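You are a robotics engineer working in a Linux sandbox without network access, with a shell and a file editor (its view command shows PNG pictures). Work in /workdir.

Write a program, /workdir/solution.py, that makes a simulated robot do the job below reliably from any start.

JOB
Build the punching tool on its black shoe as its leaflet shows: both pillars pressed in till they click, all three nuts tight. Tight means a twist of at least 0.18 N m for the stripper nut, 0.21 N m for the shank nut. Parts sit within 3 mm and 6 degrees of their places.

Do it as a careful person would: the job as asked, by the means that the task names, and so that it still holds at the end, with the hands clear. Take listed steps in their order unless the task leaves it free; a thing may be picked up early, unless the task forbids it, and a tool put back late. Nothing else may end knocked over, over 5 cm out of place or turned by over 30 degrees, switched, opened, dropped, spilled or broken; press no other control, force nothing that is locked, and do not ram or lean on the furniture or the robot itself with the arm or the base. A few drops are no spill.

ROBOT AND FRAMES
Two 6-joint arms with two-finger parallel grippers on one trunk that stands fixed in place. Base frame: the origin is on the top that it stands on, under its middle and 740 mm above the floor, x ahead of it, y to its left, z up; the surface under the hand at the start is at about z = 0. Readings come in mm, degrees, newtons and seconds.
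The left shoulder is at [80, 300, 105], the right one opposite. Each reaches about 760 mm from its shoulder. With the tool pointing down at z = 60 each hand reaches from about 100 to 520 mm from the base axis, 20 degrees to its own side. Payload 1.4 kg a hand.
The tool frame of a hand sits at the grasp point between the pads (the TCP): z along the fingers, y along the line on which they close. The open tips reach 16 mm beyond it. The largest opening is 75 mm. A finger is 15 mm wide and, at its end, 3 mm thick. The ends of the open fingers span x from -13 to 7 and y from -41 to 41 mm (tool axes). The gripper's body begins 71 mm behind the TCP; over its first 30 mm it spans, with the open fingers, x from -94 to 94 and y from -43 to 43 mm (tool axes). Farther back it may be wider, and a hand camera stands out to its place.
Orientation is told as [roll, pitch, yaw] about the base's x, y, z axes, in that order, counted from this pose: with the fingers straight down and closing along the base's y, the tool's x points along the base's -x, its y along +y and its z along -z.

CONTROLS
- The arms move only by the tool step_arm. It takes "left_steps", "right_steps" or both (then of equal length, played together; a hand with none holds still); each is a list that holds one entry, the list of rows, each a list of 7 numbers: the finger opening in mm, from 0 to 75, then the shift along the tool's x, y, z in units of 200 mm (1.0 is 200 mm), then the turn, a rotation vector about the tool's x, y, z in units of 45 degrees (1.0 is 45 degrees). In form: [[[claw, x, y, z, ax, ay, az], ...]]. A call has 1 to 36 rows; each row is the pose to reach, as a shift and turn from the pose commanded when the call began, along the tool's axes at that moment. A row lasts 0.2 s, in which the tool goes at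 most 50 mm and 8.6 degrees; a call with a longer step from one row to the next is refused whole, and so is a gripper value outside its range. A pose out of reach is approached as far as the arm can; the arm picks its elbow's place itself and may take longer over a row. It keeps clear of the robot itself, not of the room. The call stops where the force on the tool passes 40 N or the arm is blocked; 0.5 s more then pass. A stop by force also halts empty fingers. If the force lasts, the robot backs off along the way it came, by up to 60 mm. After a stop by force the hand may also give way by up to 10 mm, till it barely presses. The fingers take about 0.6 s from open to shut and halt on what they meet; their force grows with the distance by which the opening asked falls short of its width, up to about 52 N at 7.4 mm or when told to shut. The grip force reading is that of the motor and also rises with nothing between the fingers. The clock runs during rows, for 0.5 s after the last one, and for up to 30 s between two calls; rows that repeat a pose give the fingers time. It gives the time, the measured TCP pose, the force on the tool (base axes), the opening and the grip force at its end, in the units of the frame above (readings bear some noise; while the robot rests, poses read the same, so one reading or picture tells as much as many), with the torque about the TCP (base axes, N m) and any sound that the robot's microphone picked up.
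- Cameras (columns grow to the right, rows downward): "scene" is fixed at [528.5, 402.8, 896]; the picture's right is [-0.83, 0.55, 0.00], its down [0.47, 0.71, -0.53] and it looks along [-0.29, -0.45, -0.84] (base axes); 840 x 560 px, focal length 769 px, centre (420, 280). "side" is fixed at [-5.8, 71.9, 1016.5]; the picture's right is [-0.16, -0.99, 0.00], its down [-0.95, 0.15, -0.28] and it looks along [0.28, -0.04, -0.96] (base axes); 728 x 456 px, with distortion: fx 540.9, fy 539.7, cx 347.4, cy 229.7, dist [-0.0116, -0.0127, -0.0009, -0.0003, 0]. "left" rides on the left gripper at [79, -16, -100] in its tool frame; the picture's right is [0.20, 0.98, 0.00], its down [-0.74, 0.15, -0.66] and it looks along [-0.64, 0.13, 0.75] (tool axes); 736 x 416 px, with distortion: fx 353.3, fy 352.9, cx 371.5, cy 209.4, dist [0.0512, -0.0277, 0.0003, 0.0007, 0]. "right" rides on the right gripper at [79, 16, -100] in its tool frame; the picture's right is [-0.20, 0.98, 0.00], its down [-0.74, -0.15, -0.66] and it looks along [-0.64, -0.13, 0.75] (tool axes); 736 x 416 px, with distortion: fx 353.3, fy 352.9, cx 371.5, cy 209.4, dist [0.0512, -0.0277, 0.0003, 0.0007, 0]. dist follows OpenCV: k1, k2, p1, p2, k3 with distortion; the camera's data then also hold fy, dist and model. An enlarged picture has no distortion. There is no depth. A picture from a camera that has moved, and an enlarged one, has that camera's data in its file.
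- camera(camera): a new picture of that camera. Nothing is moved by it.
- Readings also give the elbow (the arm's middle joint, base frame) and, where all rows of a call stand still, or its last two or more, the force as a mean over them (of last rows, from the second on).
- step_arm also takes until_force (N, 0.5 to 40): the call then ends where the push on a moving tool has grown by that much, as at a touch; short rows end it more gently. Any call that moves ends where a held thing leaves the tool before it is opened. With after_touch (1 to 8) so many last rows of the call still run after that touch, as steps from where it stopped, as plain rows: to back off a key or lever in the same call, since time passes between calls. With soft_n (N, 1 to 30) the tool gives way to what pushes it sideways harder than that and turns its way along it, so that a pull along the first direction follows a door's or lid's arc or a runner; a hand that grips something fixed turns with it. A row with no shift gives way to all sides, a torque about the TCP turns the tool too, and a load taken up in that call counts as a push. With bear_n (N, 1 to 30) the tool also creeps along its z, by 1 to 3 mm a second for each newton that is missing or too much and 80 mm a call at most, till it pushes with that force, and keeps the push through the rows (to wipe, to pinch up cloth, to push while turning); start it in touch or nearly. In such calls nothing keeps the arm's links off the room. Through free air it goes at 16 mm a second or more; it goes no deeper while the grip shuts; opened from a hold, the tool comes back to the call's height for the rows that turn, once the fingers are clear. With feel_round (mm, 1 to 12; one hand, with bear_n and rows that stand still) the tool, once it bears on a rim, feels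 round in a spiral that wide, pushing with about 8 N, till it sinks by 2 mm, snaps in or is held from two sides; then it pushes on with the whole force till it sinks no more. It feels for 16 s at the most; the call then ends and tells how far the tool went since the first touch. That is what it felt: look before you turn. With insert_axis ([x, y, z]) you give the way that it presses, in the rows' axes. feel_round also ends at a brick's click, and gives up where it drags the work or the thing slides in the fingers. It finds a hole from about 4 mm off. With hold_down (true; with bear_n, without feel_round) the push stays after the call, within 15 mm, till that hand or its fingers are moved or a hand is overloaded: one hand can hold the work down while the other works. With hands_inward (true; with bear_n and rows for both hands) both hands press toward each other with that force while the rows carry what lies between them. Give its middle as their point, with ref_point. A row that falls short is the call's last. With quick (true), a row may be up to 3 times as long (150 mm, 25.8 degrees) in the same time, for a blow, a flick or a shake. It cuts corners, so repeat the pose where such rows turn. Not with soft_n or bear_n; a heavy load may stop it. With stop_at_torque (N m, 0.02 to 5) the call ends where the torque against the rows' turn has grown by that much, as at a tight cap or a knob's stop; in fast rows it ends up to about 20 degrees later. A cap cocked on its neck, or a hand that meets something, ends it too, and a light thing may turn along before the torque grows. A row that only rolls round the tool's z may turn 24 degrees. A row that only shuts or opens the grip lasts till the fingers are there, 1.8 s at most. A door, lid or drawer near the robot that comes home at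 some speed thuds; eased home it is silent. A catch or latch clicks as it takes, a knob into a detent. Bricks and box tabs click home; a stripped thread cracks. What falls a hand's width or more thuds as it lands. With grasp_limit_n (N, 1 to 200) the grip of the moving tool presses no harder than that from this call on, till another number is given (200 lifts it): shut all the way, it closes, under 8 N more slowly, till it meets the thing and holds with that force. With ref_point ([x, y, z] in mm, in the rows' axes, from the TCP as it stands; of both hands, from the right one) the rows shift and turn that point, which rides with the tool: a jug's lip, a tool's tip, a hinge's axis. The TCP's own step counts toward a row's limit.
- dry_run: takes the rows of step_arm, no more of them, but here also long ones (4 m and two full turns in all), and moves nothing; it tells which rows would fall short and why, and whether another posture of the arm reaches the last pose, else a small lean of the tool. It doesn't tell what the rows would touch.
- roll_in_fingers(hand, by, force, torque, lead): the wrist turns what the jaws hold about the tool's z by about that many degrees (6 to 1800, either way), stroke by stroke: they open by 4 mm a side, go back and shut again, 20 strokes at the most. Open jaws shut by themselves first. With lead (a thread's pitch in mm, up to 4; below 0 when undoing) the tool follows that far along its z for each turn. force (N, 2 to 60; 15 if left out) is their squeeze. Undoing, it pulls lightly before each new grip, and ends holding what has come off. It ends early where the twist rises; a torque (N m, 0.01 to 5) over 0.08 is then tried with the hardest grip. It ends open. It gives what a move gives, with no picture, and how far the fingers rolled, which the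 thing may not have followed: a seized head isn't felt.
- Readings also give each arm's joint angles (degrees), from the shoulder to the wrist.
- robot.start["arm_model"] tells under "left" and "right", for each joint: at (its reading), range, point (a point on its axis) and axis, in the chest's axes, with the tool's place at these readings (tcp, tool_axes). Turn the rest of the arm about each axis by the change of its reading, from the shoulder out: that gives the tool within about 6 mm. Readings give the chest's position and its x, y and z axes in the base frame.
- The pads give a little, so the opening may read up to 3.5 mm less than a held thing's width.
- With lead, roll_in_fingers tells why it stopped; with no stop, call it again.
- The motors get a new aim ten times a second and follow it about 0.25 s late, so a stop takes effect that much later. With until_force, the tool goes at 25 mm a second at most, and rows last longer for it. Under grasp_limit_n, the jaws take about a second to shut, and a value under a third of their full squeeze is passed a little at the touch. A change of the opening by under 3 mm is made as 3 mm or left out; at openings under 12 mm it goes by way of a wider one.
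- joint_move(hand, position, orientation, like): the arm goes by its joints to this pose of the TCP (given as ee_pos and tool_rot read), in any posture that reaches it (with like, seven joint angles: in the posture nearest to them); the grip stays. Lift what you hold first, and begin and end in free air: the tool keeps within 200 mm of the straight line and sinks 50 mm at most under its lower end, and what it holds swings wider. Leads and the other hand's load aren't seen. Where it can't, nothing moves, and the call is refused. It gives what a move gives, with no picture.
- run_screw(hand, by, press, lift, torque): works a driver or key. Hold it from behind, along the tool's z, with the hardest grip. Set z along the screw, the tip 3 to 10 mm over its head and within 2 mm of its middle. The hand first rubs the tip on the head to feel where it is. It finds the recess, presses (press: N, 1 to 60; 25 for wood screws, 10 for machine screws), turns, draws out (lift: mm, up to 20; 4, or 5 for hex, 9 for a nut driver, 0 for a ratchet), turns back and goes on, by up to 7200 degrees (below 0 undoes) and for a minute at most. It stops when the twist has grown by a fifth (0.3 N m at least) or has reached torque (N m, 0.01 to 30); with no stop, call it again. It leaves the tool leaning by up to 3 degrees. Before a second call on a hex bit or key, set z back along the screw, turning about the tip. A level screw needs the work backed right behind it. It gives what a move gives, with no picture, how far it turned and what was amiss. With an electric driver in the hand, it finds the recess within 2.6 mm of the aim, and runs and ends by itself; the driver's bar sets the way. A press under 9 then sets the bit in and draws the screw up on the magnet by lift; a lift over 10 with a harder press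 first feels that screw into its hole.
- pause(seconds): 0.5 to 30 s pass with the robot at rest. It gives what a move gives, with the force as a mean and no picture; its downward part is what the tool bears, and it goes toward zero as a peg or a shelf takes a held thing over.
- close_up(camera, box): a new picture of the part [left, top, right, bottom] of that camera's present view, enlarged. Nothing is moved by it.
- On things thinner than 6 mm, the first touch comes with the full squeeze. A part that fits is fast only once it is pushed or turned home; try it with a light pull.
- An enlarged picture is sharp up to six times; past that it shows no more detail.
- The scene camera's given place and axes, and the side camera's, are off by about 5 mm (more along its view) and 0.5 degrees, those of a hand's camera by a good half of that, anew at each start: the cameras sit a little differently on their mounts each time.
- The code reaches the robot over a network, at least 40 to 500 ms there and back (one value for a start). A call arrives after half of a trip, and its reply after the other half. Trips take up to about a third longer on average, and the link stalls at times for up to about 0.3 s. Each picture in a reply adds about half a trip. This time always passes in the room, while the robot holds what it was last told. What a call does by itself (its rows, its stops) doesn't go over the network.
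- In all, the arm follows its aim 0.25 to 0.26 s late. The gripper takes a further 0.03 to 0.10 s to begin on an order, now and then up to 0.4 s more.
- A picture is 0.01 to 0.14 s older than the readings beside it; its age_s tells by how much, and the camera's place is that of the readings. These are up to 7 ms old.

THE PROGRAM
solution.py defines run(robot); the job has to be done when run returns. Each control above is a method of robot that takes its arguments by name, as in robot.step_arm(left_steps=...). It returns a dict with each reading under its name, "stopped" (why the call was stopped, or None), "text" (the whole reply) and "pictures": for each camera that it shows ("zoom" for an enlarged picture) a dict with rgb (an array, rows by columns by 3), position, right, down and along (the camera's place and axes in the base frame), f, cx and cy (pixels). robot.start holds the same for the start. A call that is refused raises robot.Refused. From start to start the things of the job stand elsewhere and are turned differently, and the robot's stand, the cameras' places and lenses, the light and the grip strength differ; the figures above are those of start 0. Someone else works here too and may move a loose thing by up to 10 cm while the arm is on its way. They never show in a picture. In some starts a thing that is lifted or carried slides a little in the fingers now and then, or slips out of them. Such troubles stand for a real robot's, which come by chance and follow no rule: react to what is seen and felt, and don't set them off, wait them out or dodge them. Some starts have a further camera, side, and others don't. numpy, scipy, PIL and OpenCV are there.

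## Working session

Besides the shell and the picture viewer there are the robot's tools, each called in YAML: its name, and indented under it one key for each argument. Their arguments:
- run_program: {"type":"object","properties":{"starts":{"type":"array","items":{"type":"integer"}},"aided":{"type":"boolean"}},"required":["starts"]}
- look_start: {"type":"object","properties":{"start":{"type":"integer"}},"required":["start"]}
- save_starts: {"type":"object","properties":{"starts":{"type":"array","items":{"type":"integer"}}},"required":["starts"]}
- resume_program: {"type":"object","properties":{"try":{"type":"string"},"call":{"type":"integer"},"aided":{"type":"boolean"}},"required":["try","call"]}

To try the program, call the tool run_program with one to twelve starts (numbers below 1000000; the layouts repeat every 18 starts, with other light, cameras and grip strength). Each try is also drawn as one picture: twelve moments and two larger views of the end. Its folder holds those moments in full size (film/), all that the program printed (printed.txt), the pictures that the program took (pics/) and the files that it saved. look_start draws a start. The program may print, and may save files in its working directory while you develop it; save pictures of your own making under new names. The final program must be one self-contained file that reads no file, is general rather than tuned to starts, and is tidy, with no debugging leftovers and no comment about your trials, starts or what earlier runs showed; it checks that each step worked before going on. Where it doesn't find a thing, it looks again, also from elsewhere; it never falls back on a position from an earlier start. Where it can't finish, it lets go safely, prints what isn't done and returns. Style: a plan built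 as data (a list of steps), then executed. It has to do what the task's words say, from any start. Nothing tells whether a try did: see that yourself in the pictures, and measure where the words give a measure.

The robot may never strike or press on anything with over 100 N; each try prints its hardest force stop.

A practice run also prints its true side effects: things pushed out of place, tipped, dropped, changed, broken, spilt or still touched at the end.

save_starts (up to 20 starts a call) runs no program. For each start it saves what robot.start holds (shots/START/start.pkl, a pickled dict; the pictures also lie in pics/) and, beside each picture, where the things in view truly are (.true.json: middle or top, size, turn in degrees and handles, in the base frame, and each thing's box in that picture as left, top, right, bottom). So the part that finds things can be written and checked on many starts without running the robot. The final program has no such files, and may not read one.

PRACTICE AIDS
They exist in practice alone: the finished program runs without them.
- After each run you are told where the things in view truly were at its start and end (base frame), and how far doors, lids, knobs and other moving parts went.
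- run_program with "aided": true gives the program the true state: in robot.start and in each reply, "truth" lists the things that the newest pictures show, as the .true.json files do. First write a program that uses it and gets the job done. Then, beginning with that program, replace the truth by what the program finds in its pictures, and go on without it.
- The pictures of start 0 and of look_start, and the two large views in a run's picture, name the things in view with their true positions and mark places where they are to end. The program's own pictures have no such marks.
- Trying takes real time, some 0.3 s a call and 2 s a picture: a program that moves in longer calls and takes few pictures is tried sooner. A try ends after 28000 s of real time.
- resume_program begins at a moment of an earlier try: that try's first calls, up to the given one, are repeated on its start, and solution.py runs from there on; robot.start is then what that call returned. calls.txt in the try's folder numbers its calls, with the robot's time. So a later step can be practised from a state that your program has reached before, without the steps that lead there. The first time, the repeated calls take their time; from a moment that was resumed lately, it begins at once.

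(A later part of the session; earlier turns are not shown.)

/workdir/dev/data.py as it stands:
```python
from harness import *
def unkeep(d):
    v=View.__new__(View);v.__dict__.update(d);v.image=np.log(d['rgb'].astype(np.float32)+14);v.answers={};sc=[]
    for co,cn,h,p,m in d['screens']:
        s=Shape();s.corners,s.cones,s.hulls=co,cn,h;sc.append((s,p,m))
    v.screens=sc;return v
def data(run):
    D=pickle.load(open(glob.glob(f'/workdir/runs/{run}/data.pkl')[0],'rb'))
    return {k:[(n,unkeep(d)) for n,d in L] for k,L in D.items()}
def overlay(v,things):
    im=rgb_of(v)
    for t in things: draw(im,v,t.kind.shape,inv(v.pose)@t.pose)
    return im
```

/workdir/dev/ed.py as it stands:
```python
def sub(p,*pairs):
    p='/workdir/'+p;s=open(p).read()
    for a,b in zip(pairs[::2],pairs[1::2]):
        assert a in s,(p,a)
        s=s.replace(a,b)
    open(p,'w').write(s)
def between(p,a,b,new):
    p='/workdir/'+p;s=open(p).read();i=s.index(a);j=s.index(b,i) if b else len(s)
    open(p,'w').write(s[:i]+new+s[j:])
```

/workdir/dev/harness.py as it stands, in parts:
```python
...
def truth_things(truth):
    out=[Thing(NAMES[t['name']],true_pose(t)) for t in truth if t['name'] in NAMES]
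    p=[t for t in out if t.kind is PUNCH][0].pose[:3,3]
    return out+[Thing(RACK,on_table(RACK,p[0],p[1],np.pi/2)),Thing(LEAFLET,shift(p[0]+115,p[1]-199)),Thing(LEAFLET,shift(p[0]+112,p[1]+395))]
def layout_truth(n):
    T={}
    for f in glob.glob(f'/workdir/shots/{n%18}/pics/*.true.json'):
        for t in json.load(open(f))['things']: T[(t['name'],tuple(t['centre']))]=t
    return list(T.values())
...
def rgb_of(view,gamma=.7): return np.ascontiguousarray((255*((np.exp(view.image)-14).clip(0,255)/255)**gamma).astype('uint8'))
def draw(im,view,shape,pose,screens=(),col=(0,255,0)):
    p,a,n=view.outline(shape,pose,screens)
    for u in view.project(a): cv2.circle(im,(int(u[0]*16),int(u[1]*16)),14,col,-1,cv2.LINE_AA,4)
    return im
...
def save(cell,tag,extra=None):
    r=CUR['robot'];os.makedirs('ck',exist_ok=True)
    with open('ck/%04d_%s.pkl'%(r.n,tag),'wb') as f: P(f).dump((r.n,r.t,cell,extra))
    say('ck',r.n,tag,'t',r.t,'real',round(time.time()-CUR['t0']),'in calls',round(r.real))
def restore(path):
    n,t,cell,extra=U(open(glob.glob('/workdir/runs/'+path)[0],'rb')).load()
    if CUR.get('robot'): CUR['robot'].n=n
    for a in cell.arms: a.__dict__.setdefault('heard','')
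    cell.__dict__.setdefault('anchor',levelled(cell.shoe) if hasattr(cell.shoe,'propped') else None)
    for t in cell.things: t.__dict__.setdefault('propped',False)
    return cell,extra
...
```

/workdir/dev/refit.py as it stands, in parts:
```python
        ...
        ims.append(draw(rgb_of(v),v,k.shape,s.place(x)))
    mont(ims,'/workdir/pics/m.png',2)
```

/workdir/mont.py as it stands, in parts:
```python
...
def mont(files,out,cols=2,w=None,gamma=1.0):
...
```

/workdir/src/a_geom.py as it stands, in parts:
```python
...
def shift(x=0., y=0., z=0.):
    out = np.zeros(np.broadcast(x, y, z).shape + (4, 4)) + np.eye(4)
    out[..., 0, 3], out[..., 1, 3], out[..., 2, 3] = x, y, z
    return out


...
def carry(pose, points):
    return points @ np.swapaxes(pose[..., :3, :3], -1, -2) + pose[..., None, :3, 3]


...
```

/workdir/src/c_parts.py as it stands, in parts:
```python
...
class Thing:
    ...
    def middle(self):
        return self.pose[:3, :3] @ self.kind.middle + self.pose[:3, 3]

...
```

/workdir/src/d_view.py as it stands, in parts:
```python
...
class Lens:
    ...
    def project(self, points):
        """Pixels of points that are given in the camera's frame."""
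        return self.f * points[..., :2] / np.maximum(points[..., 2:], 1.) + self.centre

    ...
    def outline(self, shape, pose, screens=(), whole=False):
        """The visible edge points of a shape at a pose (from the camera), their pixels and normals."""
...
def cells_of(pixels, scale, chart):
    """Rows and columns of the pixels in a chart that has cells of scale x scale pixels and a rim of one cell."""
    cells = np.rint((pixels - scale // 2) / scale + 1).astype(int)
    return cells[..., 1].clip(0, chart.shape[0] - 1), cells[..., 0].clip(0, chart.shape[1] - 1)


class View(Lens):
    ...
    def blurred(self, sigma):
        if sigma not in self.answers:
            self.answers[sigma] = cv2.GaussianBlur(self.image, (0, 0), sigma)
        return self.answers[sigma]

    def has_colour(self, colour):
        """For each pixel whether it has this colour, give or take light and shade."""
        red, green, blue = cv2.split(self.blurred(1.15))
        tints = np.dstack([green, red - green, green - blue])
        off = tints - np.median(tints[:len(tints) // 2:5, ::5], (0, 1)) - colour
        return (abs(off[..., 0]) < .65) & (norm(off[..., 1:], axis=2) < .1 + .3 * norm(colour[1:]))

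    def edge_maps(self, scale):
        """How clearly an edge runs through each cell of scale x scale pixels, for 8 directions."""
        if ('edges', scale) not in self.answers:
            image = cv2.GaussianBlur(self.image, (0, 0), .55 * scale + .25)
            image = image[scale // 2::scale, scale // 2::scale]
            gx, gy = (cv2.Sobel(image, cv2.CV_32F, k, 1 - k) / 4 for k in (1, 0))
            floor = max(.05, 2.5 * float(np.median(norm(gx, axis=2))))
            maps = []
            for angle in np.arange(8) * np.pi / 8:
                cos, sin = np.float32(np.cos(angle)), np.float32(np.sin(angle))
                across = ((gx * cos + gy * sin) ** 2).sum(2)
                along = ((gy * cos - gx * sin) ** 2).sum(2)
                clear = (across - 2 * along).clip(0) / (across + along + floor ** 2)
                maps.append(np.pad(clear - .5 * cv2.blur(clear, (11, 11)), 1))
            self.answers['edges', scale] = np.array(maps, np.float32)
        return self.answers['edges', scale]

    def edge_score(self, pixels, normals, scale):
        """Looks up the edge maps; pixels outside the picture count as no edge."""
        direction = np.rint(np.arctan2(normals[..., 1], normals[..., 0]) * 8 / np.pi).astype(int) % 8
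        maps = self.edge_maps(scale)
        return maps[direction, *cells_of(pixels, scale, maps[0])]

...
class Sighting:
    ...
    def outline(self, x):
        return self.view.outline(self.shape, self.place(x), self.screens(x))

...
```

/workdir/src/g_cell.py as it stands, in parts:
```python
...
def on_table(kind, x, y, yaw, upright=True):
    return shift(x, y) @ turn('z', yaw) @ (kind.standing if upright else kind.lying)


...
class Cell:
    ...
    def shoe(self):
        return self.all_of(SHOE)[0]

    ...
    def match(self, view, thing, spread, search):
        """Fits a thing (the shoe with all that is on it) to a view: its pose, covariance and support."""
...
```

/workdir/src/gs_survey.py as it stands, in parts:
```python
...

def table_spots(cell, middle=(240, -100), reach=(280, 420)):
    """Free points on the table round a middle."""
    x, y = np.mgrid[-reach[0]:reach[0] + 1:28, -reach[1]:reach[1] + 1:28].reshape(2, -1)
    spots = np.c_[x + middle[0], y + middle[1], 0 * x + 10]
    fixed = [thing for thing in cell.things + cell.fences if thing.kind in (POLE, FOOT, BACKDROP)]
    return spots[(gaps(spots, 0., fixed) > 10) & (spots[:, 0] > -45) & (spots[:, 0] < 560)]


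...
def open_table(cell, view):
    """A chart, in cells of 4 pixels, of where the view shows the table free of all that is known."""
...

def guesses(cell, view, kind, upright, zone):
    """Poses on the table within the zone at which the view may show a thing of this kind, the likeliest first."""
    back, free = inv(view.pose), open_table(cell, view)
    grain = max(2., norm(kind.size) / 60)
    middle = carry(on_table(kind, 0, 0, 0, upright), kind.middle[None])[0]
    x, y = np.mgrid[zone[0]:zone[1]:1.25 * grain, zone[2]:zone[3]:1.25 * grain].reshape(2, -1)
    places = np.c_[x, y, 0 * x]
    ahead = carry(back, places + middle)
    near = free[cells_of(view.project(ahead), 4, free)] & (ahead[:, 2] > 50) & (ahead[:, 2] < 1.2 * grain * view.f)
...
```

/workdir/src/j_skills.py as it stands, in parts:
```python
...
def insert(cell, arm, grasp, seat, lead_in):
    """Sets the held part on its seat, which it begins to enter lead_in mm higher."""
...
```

```bash
cd /workdir && python - <<'E'
import sys;sys.path.insert(0,'dev')
from ed import *
between('src/gs_survey.py','def guesses(',None,'''def likely_places(view, free, kind, middle, grain):
    """Places on the table, about a grain apart, where the view has this kind's colour and some edges."""
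    x, y = np.mgrid[ZONE[0]:ZONE[1]:1.25 * grain, ZONE[2]:ZONE[3]:1.25 * grain].reshape(2, -1)
    places = np.c_[x, y, 0 * x]
    ahead = carry(inv(view.pose), places + middle)
    pixels = view.project(ahead)
    keep = free[cells_of(pixels, 4, free)] & (ahead[:, 2] > 50) & (ahead[:, 2] < grain * view.f)
    zoom = view.f / np.median(ahead[keep, 2]) if keep.any() else 1.
    scale, patch = max(1, round(grain * zoom)), kind.size.min() * zoom
    coloured = cv2.blur(view.has_colour(kind.colour), (1 + int(patch),) * 2)
    edged = cv2.blur(view.edge_maps(scale).max(0) ** 2, (1 + int(1.3 * patch / scale),) * 2)
    keep &= (coloured[cells_of(pixels, 1, coloured)] > .35) & (edged[cells_of(pixels, scale, edged)] > .03)
    return places[keep], scale


def guesses(cell, view, kind, upright):
    """(score, pose) for places at which the view may show a thing of this kind on the table."""
    back, free, coloured = inv(view.pose), open_table(cell, view), view.has_colour(kind.colour)
    grain = max(2., norm(kind.size) / 60)
    places, scale = likely_places(view, free, kind, Thing(kind, on_table(kind, 0, 0, 0, upright)).middle, grain)
    sweep = (-.3, .3) if kind is LEAFLET else (0, 2 * np.pi) if not upright else (0, 1e-3 if kind.round else np.pi)
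    tiles, found = places // (60 * grain), []
    for tile, yaw in itertools.product(np.unique(tiles, axis=0), np.arange(*sweep, 5 * grain / kind.size.max())):
        group = places[(tiles == tile).all(1)]
        centre = group.mean(0)
        _, points, normals = view.outline(kind.shape, back @ on_table(kind, *centre[:2], yaw, upright), whole=True)
        thin = 1 + len(points) // 70
        pixels = view.project(points[::thin] + ((group - centre) @ back[:3, :3].T)[:, None])
        shown = free[cells_of(pixels, 4, free)]
        inner = coloured[cells_of(.75 * pixels + .25 * pixels.mean(1, keepdims=True), 1, coloured)]
        edges = view.edge_score(pixels, normals[::thin], scale)
        score = (edges * shown).sum(1) * (inner * shown).sum(1) / (.25 + .75 * shown).sum(1) ** 2
        found.append((score.max(), on_table(kind, *group[score.argmax(), :2], yaw, upright)))
    return found
''')
sub('src/gs_survey.py','def table_spots','ZONE = (-50, 560, -530, 330)  # where parts may lie: from x, to x, from y, to y\n\n\ndef table_spots')
between('src/d_view.py','    def has_colour(','    def edge_maps','''    def has_colour(self, colour):
        """A chart of the pixels that have this colour, give or take light and shade."""
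        if colour not in self.answers:
            red, green, blue = cv2.split(self.blurred(1.15))
            tints = np.dstack([green, red - green, green - blue])
            off = tints - np.median(tints[:len(tints) // 2:5, ::5], (0, 1)) - colour
            same = (abs(off[..., 0]) < .65) & (norm(off[..., 1:], axis=2) < .1 + .3 * norm(colour[1:]))
            self.answers[colour] = np.pad(same.astype(np.float32), 1)
        return self.answers[colour]

''')
E
cd dev && cat > t6.py <<'E'
from data import *
ORDER=[(PLATE,1,True),(RACK,1,True),(BAR,1,True),(SPRING,2,True),(NUT,2,True),(SHANK,1,False),(PILLAR,2,False),(DIE,1,True)]
def load_case(n):
    D=data(f'02?_start{n}');c,rec=restore(f'02?_start{n}/ck/*.pkl');T=truth_things(layout_truth(n))
    S=[t for t in T if t.kind is SHOE][0].pose;Gg=c.shoe.pose@inv(S)
    for t in T:t.pose=Gg@t.pose
    c.things=c.things[:3]+[t for t in T if t.kind in(LEAFLET,SHOE)]
    for cam in('side','scene'):
        vs=[v for nm,v in D['tiles'] if nm==cam]
        if not vs: continue
        r=[c.match(v,c.shoe,[15,15,1,.01,.01,.02],30) for v in vs];k=np.argmax([x[2]/np.trace(x[1])**.1 for x in r])
        if r[k][2]>.5:
            for v in vs:v.pose=c.shoe.pose@inv(r[k][0])@v.pose
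        else: print('no shoe',cam)
    return D,c,T
if __name__=='__main__':
 for n in map(int,sys.argv[2:]):
  D,c,T=load_case(n);base=c.things
  for key in sys.argv[1].split(','):
    views=[v for nm,v in D['scan']] if key=='scan' else [v for nm,v in D['tiles'] if key in(nm,'both')]
    c.things=list(base);out=[];t0=time.time()
    for kind,cnt,up in ORDER:
        F=sorted([(s,k,p) for k,v in enumerate(views) for s,p in guesses(c,v,kind,up)],key=lambda f:-f[0]);got=[]
        for s,k,p in F:
            t=Thing(kind,p)
            if any(norm(t.middle-g[1].middle)<kind.size.max()*.7 for g in got):continue
            d=min(norm(o.middle-t.middle) for o in T if o.kind is kind);got.append((s,t,d,k))
            if len(got)<=cnt:
                t.pose=c.match(views[k],t,[3,3,.3,.01,.01,.08],0)[0];c.things.append(t)
                if kind is RACK:c.things.append(Thing(PUNCH,t.pose@shift(z=4)))
            if len(got)>cnt:break
        out.append(kind.name.split()[-1]+':'+' '.join('%.2f'%g[0]+('(%.0f)'%g[2] if g[2]<15 else '[%d,%d v%d]'%(*g[1].middle[:2],g[3]) if i<cnt else '-') for i,g in enumerate(got)))
    print(n,key,'%.0fs'%(time.time()-t0),' | '.join(out),flush=True)
E
(python t6.py side,scene,scan 19 21 > o1.txt & python t6.py side,scene,scan 27 32 > o2.txt; wait); cat o1.txt o2.txt
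```

```text
19 side 23s plate:0.02[276,315 v5] | rack:0.44(1) 0.16- | bar:0.45(3) | spring:0.63(3) 0.55(4) 0.52- | nut:0.65(3) 0.63(3) -0.00- | nut:0.44(2) 0.40- | pillar:0.42(3) 0.29[262,66 v4] 0.28- | die:0.49(2) 0.25-
19 scene 19s plate:0.24[237,-436 v0] 0.03- | rack:0.19[216,319 v5] | bar:0.54(7) | spring:0.57(3) 0.16[164,-141 v1] 0.15- | nut:0.57(3) 0.00[170,-5 v1] -0.00- | nut:0.45(3) 0.24- | pillar:0.31[384,12 v4] 0.30[138,-62 v1] 0.28- | die:0.21[282,-144 v1] 0.18-
19 scan 83s plate:0.38(4) 0.04- | rack:0.50(3) 0.16- | bar:0.48(14) 0.13- | spring:0.63(6) 0.61(1) 0.55- | nut:0.66(3) 0.65(4) 0.20- | nut:0.54(13) 0.34- | pillar:0.37(2) 0.36(3) 0.30- | die:0.51(4) 0.37-
21 side 44s plate:0.21[185,-411 v0] 0.03- | rack:0.47(2) 0.24- | bar:0.43(2) | spring:0.56(4) 0.55(3) 0.43- | nut:0.64(2) 0.63(2) 0.00- | nut:0.44(1) 0.33- | pillar:0.38(5) 0.28[398,73 v5] 0.27- | die:0.60(2) 0.27-
21 scene 44s plate:0.21(4) | rack:0.53(2) | bar:0.36(3) 0.02- | spring:0.55(2) 0.27[219,-83 v2] 0.04- | nut:0.03[203,175 v2] 0.00(14) 0.00(13) | nut:0.53(1) 0.33- | pillar:0.37(5) 0.31[522,132 v5] 0.30- | die:0.41(2) 0.26-
21 scan 95s plate:0.48(4) 0.03- | rack:0.57(2) 0.33- | bar:0.46(2) 0.03- | spring:0.71(3) 0.64[220,-86 v14] 0.61(2) | nut:0.64(3) 0.45[181,184 v2] 0.43- | nut:0.55(3) 0.30- | pillar:0.36(1) 0.34[399,91 v16] 0.33(8) | die:0.62(2) 0.38-
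27 side 29s plate:0.51(3) 0.03- | rack:0.46(2) 0.21- | bar:0.50(2) | spring:0.59(1) 0.57(1) 0.34- | nut:0.61(2) 0.13(7) 0.00- | nut:0.39[412,-464 v3] 0.33- | pillar:0.36(8) 0.33(7) 0.32- | die:0.40(6) 0.26-
27 scene 17s plate:0.01[322,328 v5] | rack:0.35(2) 0.07- | bar:0.02[356,-148 v1] 0.02- | spring:0.50(5) 0.20[262,-40 v1] | nut:0.05[333,-24 v4] -0.00[292,-94 v1] 0.00- | nut:0.41[289,19 v5] 0.30(5) | pillar:0.36(3) 0.26[308,212 v2] 0.24- | die:0.36(4) 0.19-
27 scan 106s plate:0.43(6) | rack:0.53(1) 0.29- | bar:0.48(2) 0.01- | spring:0.65(2) 0.64[284,-73 v9] 0.57(3) | nut:0.52(2) 0.41[432,163 v6] 0.36- | nut:0.47(8) 0.28- | pillar:0.34[495,292 v14] 0.32(6) 0.32- | die:0.39(4) 0.33-
32 side 47s plate:0.46(2) 0.02- | rack:0.47(3) 0.28- | bar:0.54(1) | spring:0.62(0) 0.60(1) 0.41- | nut:0.62(1) 0.41(2) 0.00- | nut:0.47(0) 0.32- | pillar:0.38(6) 0.32[170,201 v2] 0.30- | die:0.44(1) 0.36-
32 scene 46s plate:0.46(2) | rack:0.48(1) | bar:0.54(2) 0.00- | spring:0.64(2) 0.53(3) 0.17- | nut:0.60(1) 0.57(2) 0.00- | nut:0.47(2) 0.19- | pillar:0.34[154,-20 v1] 0.34[492,297 v5] 0.25- | die:0.28[150,48 v5] 0.27-
32 scan 79s plate:0.51(1) | rack:0.51(1) 0.48- | bar:0.53(2) 0.03- | spring:0.68(4) 0.63(3) 0.48- | nut:0.67(4) 0.65(3) 0.03- | nut:0.46(0) 0.31- | pillar:0.35[344,-173 v12] 0.34(1) 0.33(2) | die:0.43(4) 0.29-
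```

```bash
cd /workdir/dev && cat > t7.py <<'E'
from t6 import *
ims=[]
def crop(v,t,lab):
    im=rgb_of(v,.8);raw=im.copy();draw(im,v,t.kind.shape,inv(v.pose)@t.pose);a=carry(inv(v.pose),t.middle[None]);u=v.project(a)[0];r=75*v.f/a[0,2]
    M=np.array([[110/r,0,110-u[0]*110/r],[0,110/r,110-u[1]*110/r]]);o=cv2.warpAffine(cv2.addWeighted(im,.35,raw,.65,0),M,(220,220));cv2.putText(o,lab,(2,14),0,.5,(255,255,0),1);return o
if __name__=='__main__':
  kind=KINDS[sys.argv[1]]
  for n,key in zip(map(int,sys.argv[2::2]),sys.argv[3::2]):
    D,c,T=load_case(n);views=[v for nm,v in D['scan']] if key=='scan' else [v for nm,v in D['tiles'] if key in(nm,'both')]
    c.things+=[t for t in T if t.kind not in(SHOE,LEAFLET,DIE,kind,PILLAR)]
    F=sorted([(s,k,p) for k,v in enumerate(views) for s,p in guesses(c,v,kind,kind not in(PILLAR,SHANK))],key=lambda f:-f[0]);got=[]
    for s,k,p in F:
        t=Thing(kind,p)
        if any(norm(t.middle-g.middle)<kind.size.max()*.5 for g in got):continue
        got.append(t);ims.append(crop(views[k],t,'%.2f %s'%(s,key)))
        if len(got)==7:break
    while len(ims)%7:ims.append(ims[-1]*0)
  mont(ims,'/workdir/pics/m.png',7)
E
python t7.py pillar 19 side 21 side 32 scene 27 scan
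```

```text
(no output)
```

View /workdir/pics/m.png

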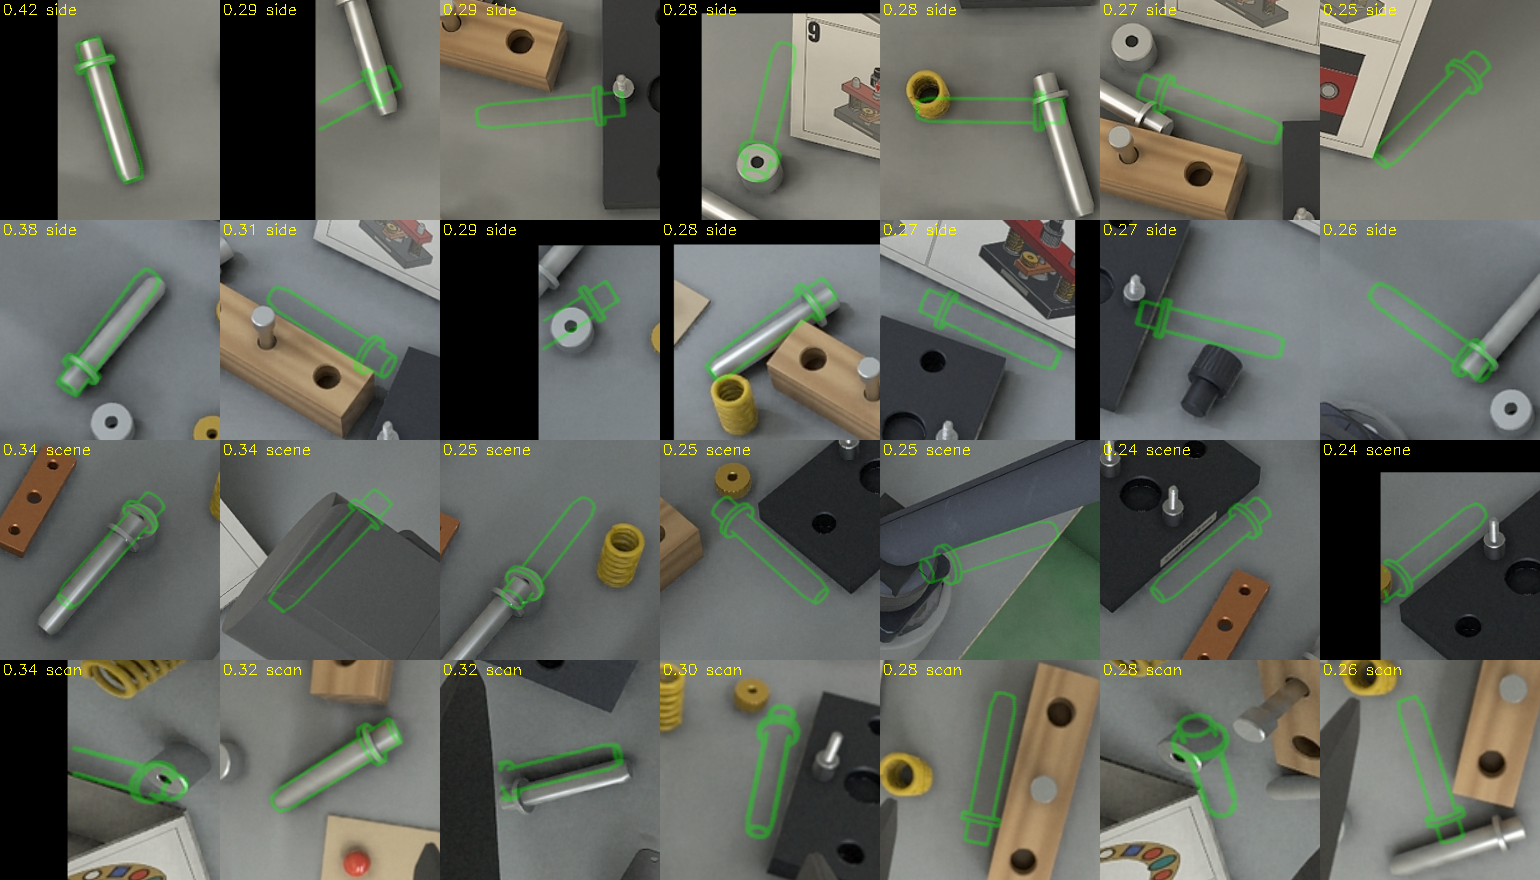

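```bash
cd /workdir && python - <<'E'
import sys;sys.path.insert(0,'dev')
from ed import *
between('src/d_view.py','    def has_colour(','    def edge_maps','''    def has_colour(self, colour, zoom):
        """A chart of the pixels that have this colour; steel also has to shine out of its surroundings."""
        red, green, blue = cv2.split(self.blurred(1.15))
        tints = np.dstack([green, red - green, green - blue])
        off = tints - np.median(tints[:len(tints) // 2:5, ::5], (0, 1)) - colour
        same = (abs(off[..., 0]) < .65) & (norm(off[..., 1:], axis=2) < .1 + .3 * norm(colour[1:]))
        if colour is STEEL:
            same &= cv2.morphologyEx(green, cv2.MORPH_TOPHAT, np.ones((int(28 * zoom),) * 2)) > .14
        return np.pad(same.astype(np.float32), 1)

''')
sub('src/d_view.py','floor = max(.05, 2.5','floor = max(.08, 2.5')
between('src/gs_survey.py','def likely_places(',None,'''def guesses(cell, view, kind, upright):
    """(score, pose) for places at which the view may show a thing of this kind on the table."""
    back, free, grain = inv(view.pose), open_table(cell, view), max(2., norm(kind.size) / 60)
    x, y = np.mgrid[ZONE[0]:ZONE[1]:1.25 * grain, ZONE[2]:ZONE[3]:1.25 * grain].reshape(2, -1)
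    places = np.c_[x, y, 0 * x]
    ahead = carry(back, places + Thing(kind, on_table(kind, 0, 0, 0, upright)).middle)
    keep = free[cells_of(view.project(ahead), 4, free)] & (ahead[:, 2] > 50) & (ahead[:, 2] < grain * view.f)
    if not keep.any():
        return []
    zoom = view.f / np.median(ahead[keep, 2])
    scale, coloured = max(1, round(grain * zoom)), view.has_colour(kind.colour, zoom)
    share = cv2.blur(coloured, (1 + int(kind.size.min() * zoom),) * 2)
    places = places[keep & (share[cells_of(view.project(ahead), 1, share)] > .25)]
    sweep = (-.3, .3) if kind is LEAFLET else (0, 2 * np.pi) if not upright else (0, 1e-3 if kind.round else np.pi)
    tiles, found = places // (60 * grain), []
    for tile, yaw in itertools.product(np.unique(tiles, axis=0), np.arange(*sweep, 4 * grain / kind.size.max())):
        group = places[(tiles == tile).all(1)]
        centre = group.mean(0)
        _, points, normals = view.outline(kind.shape, back @ on_table(kind, *centre[:2], yaw, upright), whole=True)
        thin = 1 + len(points) // 70
        pixels = view.project(points[::thin] + ((group - centre) @ back[:3, :3].T)[:, None])
        shown = free[cells_of(pixels, 4, free)]
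        inner = coloured[cells_of(.6 * pixels + .4 * pixels.mean(1, keepdims=True), 1, coloured)]
        edges = view.edge_score(pixels, normals[::thin], scale)
        score = (edges * shown).sum(1) * (inner * shown).sum(1) / (.25 + .75 * shown).sum(1) ** 2
        found.append((score.max(), on_table(kind, *group[score.argmax(), :2], yaw, upright)))
    return found
''')
sub('dev/t6.py','(SPRING,2,True),(NUT,2,True)','(NUT,2,True),(SPRING,2,True)',"kind.name.split()[-1]+':'","kind.name.split()[0 if kind is SHANK else -1]+':'")
E
cd dev; export OMP_NUM_THREADS=1 OPENBLAS_NUM_THREADS=1; (python t6.py both,scan 19 21 > o1.txt & python t6.py both,scan 27 32 > o2.txt; wait); cat o1.txt o2.txt
```

```text
19 both 27s plate:0.27[256,-442 v9] 0.04- | rack:0.40(1) 0.24- | bar:0.55(4) | nut:0.64(3) 0.64(3) 0.47- | spring:0.57(3) 0.42(2) 0.02- | shank:0.46(3) 0.41- | pillar:0.48(3) 0.31(0) 0.29- | die:0.49(2) 0.15-
19 scan 34s plate:0.44(6) 0.05- | rack:0.52(3) 0.20- | bar:0.50[-3,-189 v4] 0.05- | nut:0.66(4) 0.64(3) 0.40- | spring:0.62(2) 0.60(1) 0.04- | shank:0.54(8) 0.36- | pillar:0.33(3) 0.31(3) 0.28- | die:0.50(2) 0.17-
21 both 36s plate:0.27(3) 0.03- | rack:0.51(2) 0.24- | bar:0.44(2) 0.06- | nut:0.63(2) 0.59(2) 0.40- | spring:0.56(5) 0.48(2) 0.01- | shank:0.52(1) 0.33- | pillar:0.41(2) 0.29[444,-19 v11] 0.28- | die:0.56(2) 0.20-
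21 scan 40s plate:0.47(5) 0.04- | rack:0.53(2) 0.34- | bar:0.52(3) 0.02- | nut:0.66(4) 0.62(3) 0.48- | spring:0.60(2) 0.59(2) 0.03- | shank:0.59(3) 0.30- | pillar:0.38(1) 0.34(4) 0.29- | die:0.58(2) 0.22-
27 both 26s plate:0.54(3) 0.03- | rack:0.45(2) 0.24- | bar:0.53(2) 0.01- | nut:0.62(2) 0.45[337,-40 v5] 0.39- | spring:0.53(1) 0.46(2) 0.24- | shank:0.44[420,-412 v3] 0.39- | pillar:0.30(4) 0.30(4) 0.25- | die:0.38(3) 0.17-
27 scan 39s plate:0.45(6) 0.04- | rack:0.56(1) 0.29- | bar:0.54(2) 0.02- | nut:0.60(1) 0.52(2) 0.43- | spring:0.58(5) 0.57(3) 0.03- | shank:0.55(4) 0.35- | pillar:0.36(3) 0.28(2) 0.24- | die:0.31(4) 0.19-
32 both 32s plate:0.49(2) 0.02- | rack:0.48(2) 0.32- | bar:0.56(1) 0.02- | nut:0.64(1) 0.59(2) 0.47- | spring:0.66(2) 0.59(0) 0.01- | shank:0.48(0) 0.34- | pillar:0.37(6) 0.26(6) 0.17- | die:0.41(1) 0.18-
32 scan 35s plate:0.52(1) 0.04- | rack:0.51(1) 0.49- | bar:0.55(2) 0.03- | nut:0.67(1) 0.65(4) 0.39- | spring:0.63(3) 0.48(0) 0.04- | shank:0.45(0) 0.32- | pillar:0.30(1) 0.30(4) 0.17- | die:0.37(3) 0.22-
```

```bash
cd /workdir/dev; export OMP_NUM_THREADS=1 OPENBLAS_NUM_THREADS=1; python t7.py pillar 19 scan 21 scan; cp ../pics/m.png ../pics/m1.png;  python t7.py "shank nut" 19 scan 27 scan; python - <<'E'
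from PIL import Image
a=Image.open('/workdir/pics/m1.png');b=Image.open('/workdir/pics/m.png');o=Image.new('RGB',(a.width,a.height+b.height));o.paste(a,(0,0));o.paste(b,(0,a.height));o.save('/workdir/pics/m.png')
E
```

```text
(no output)
```

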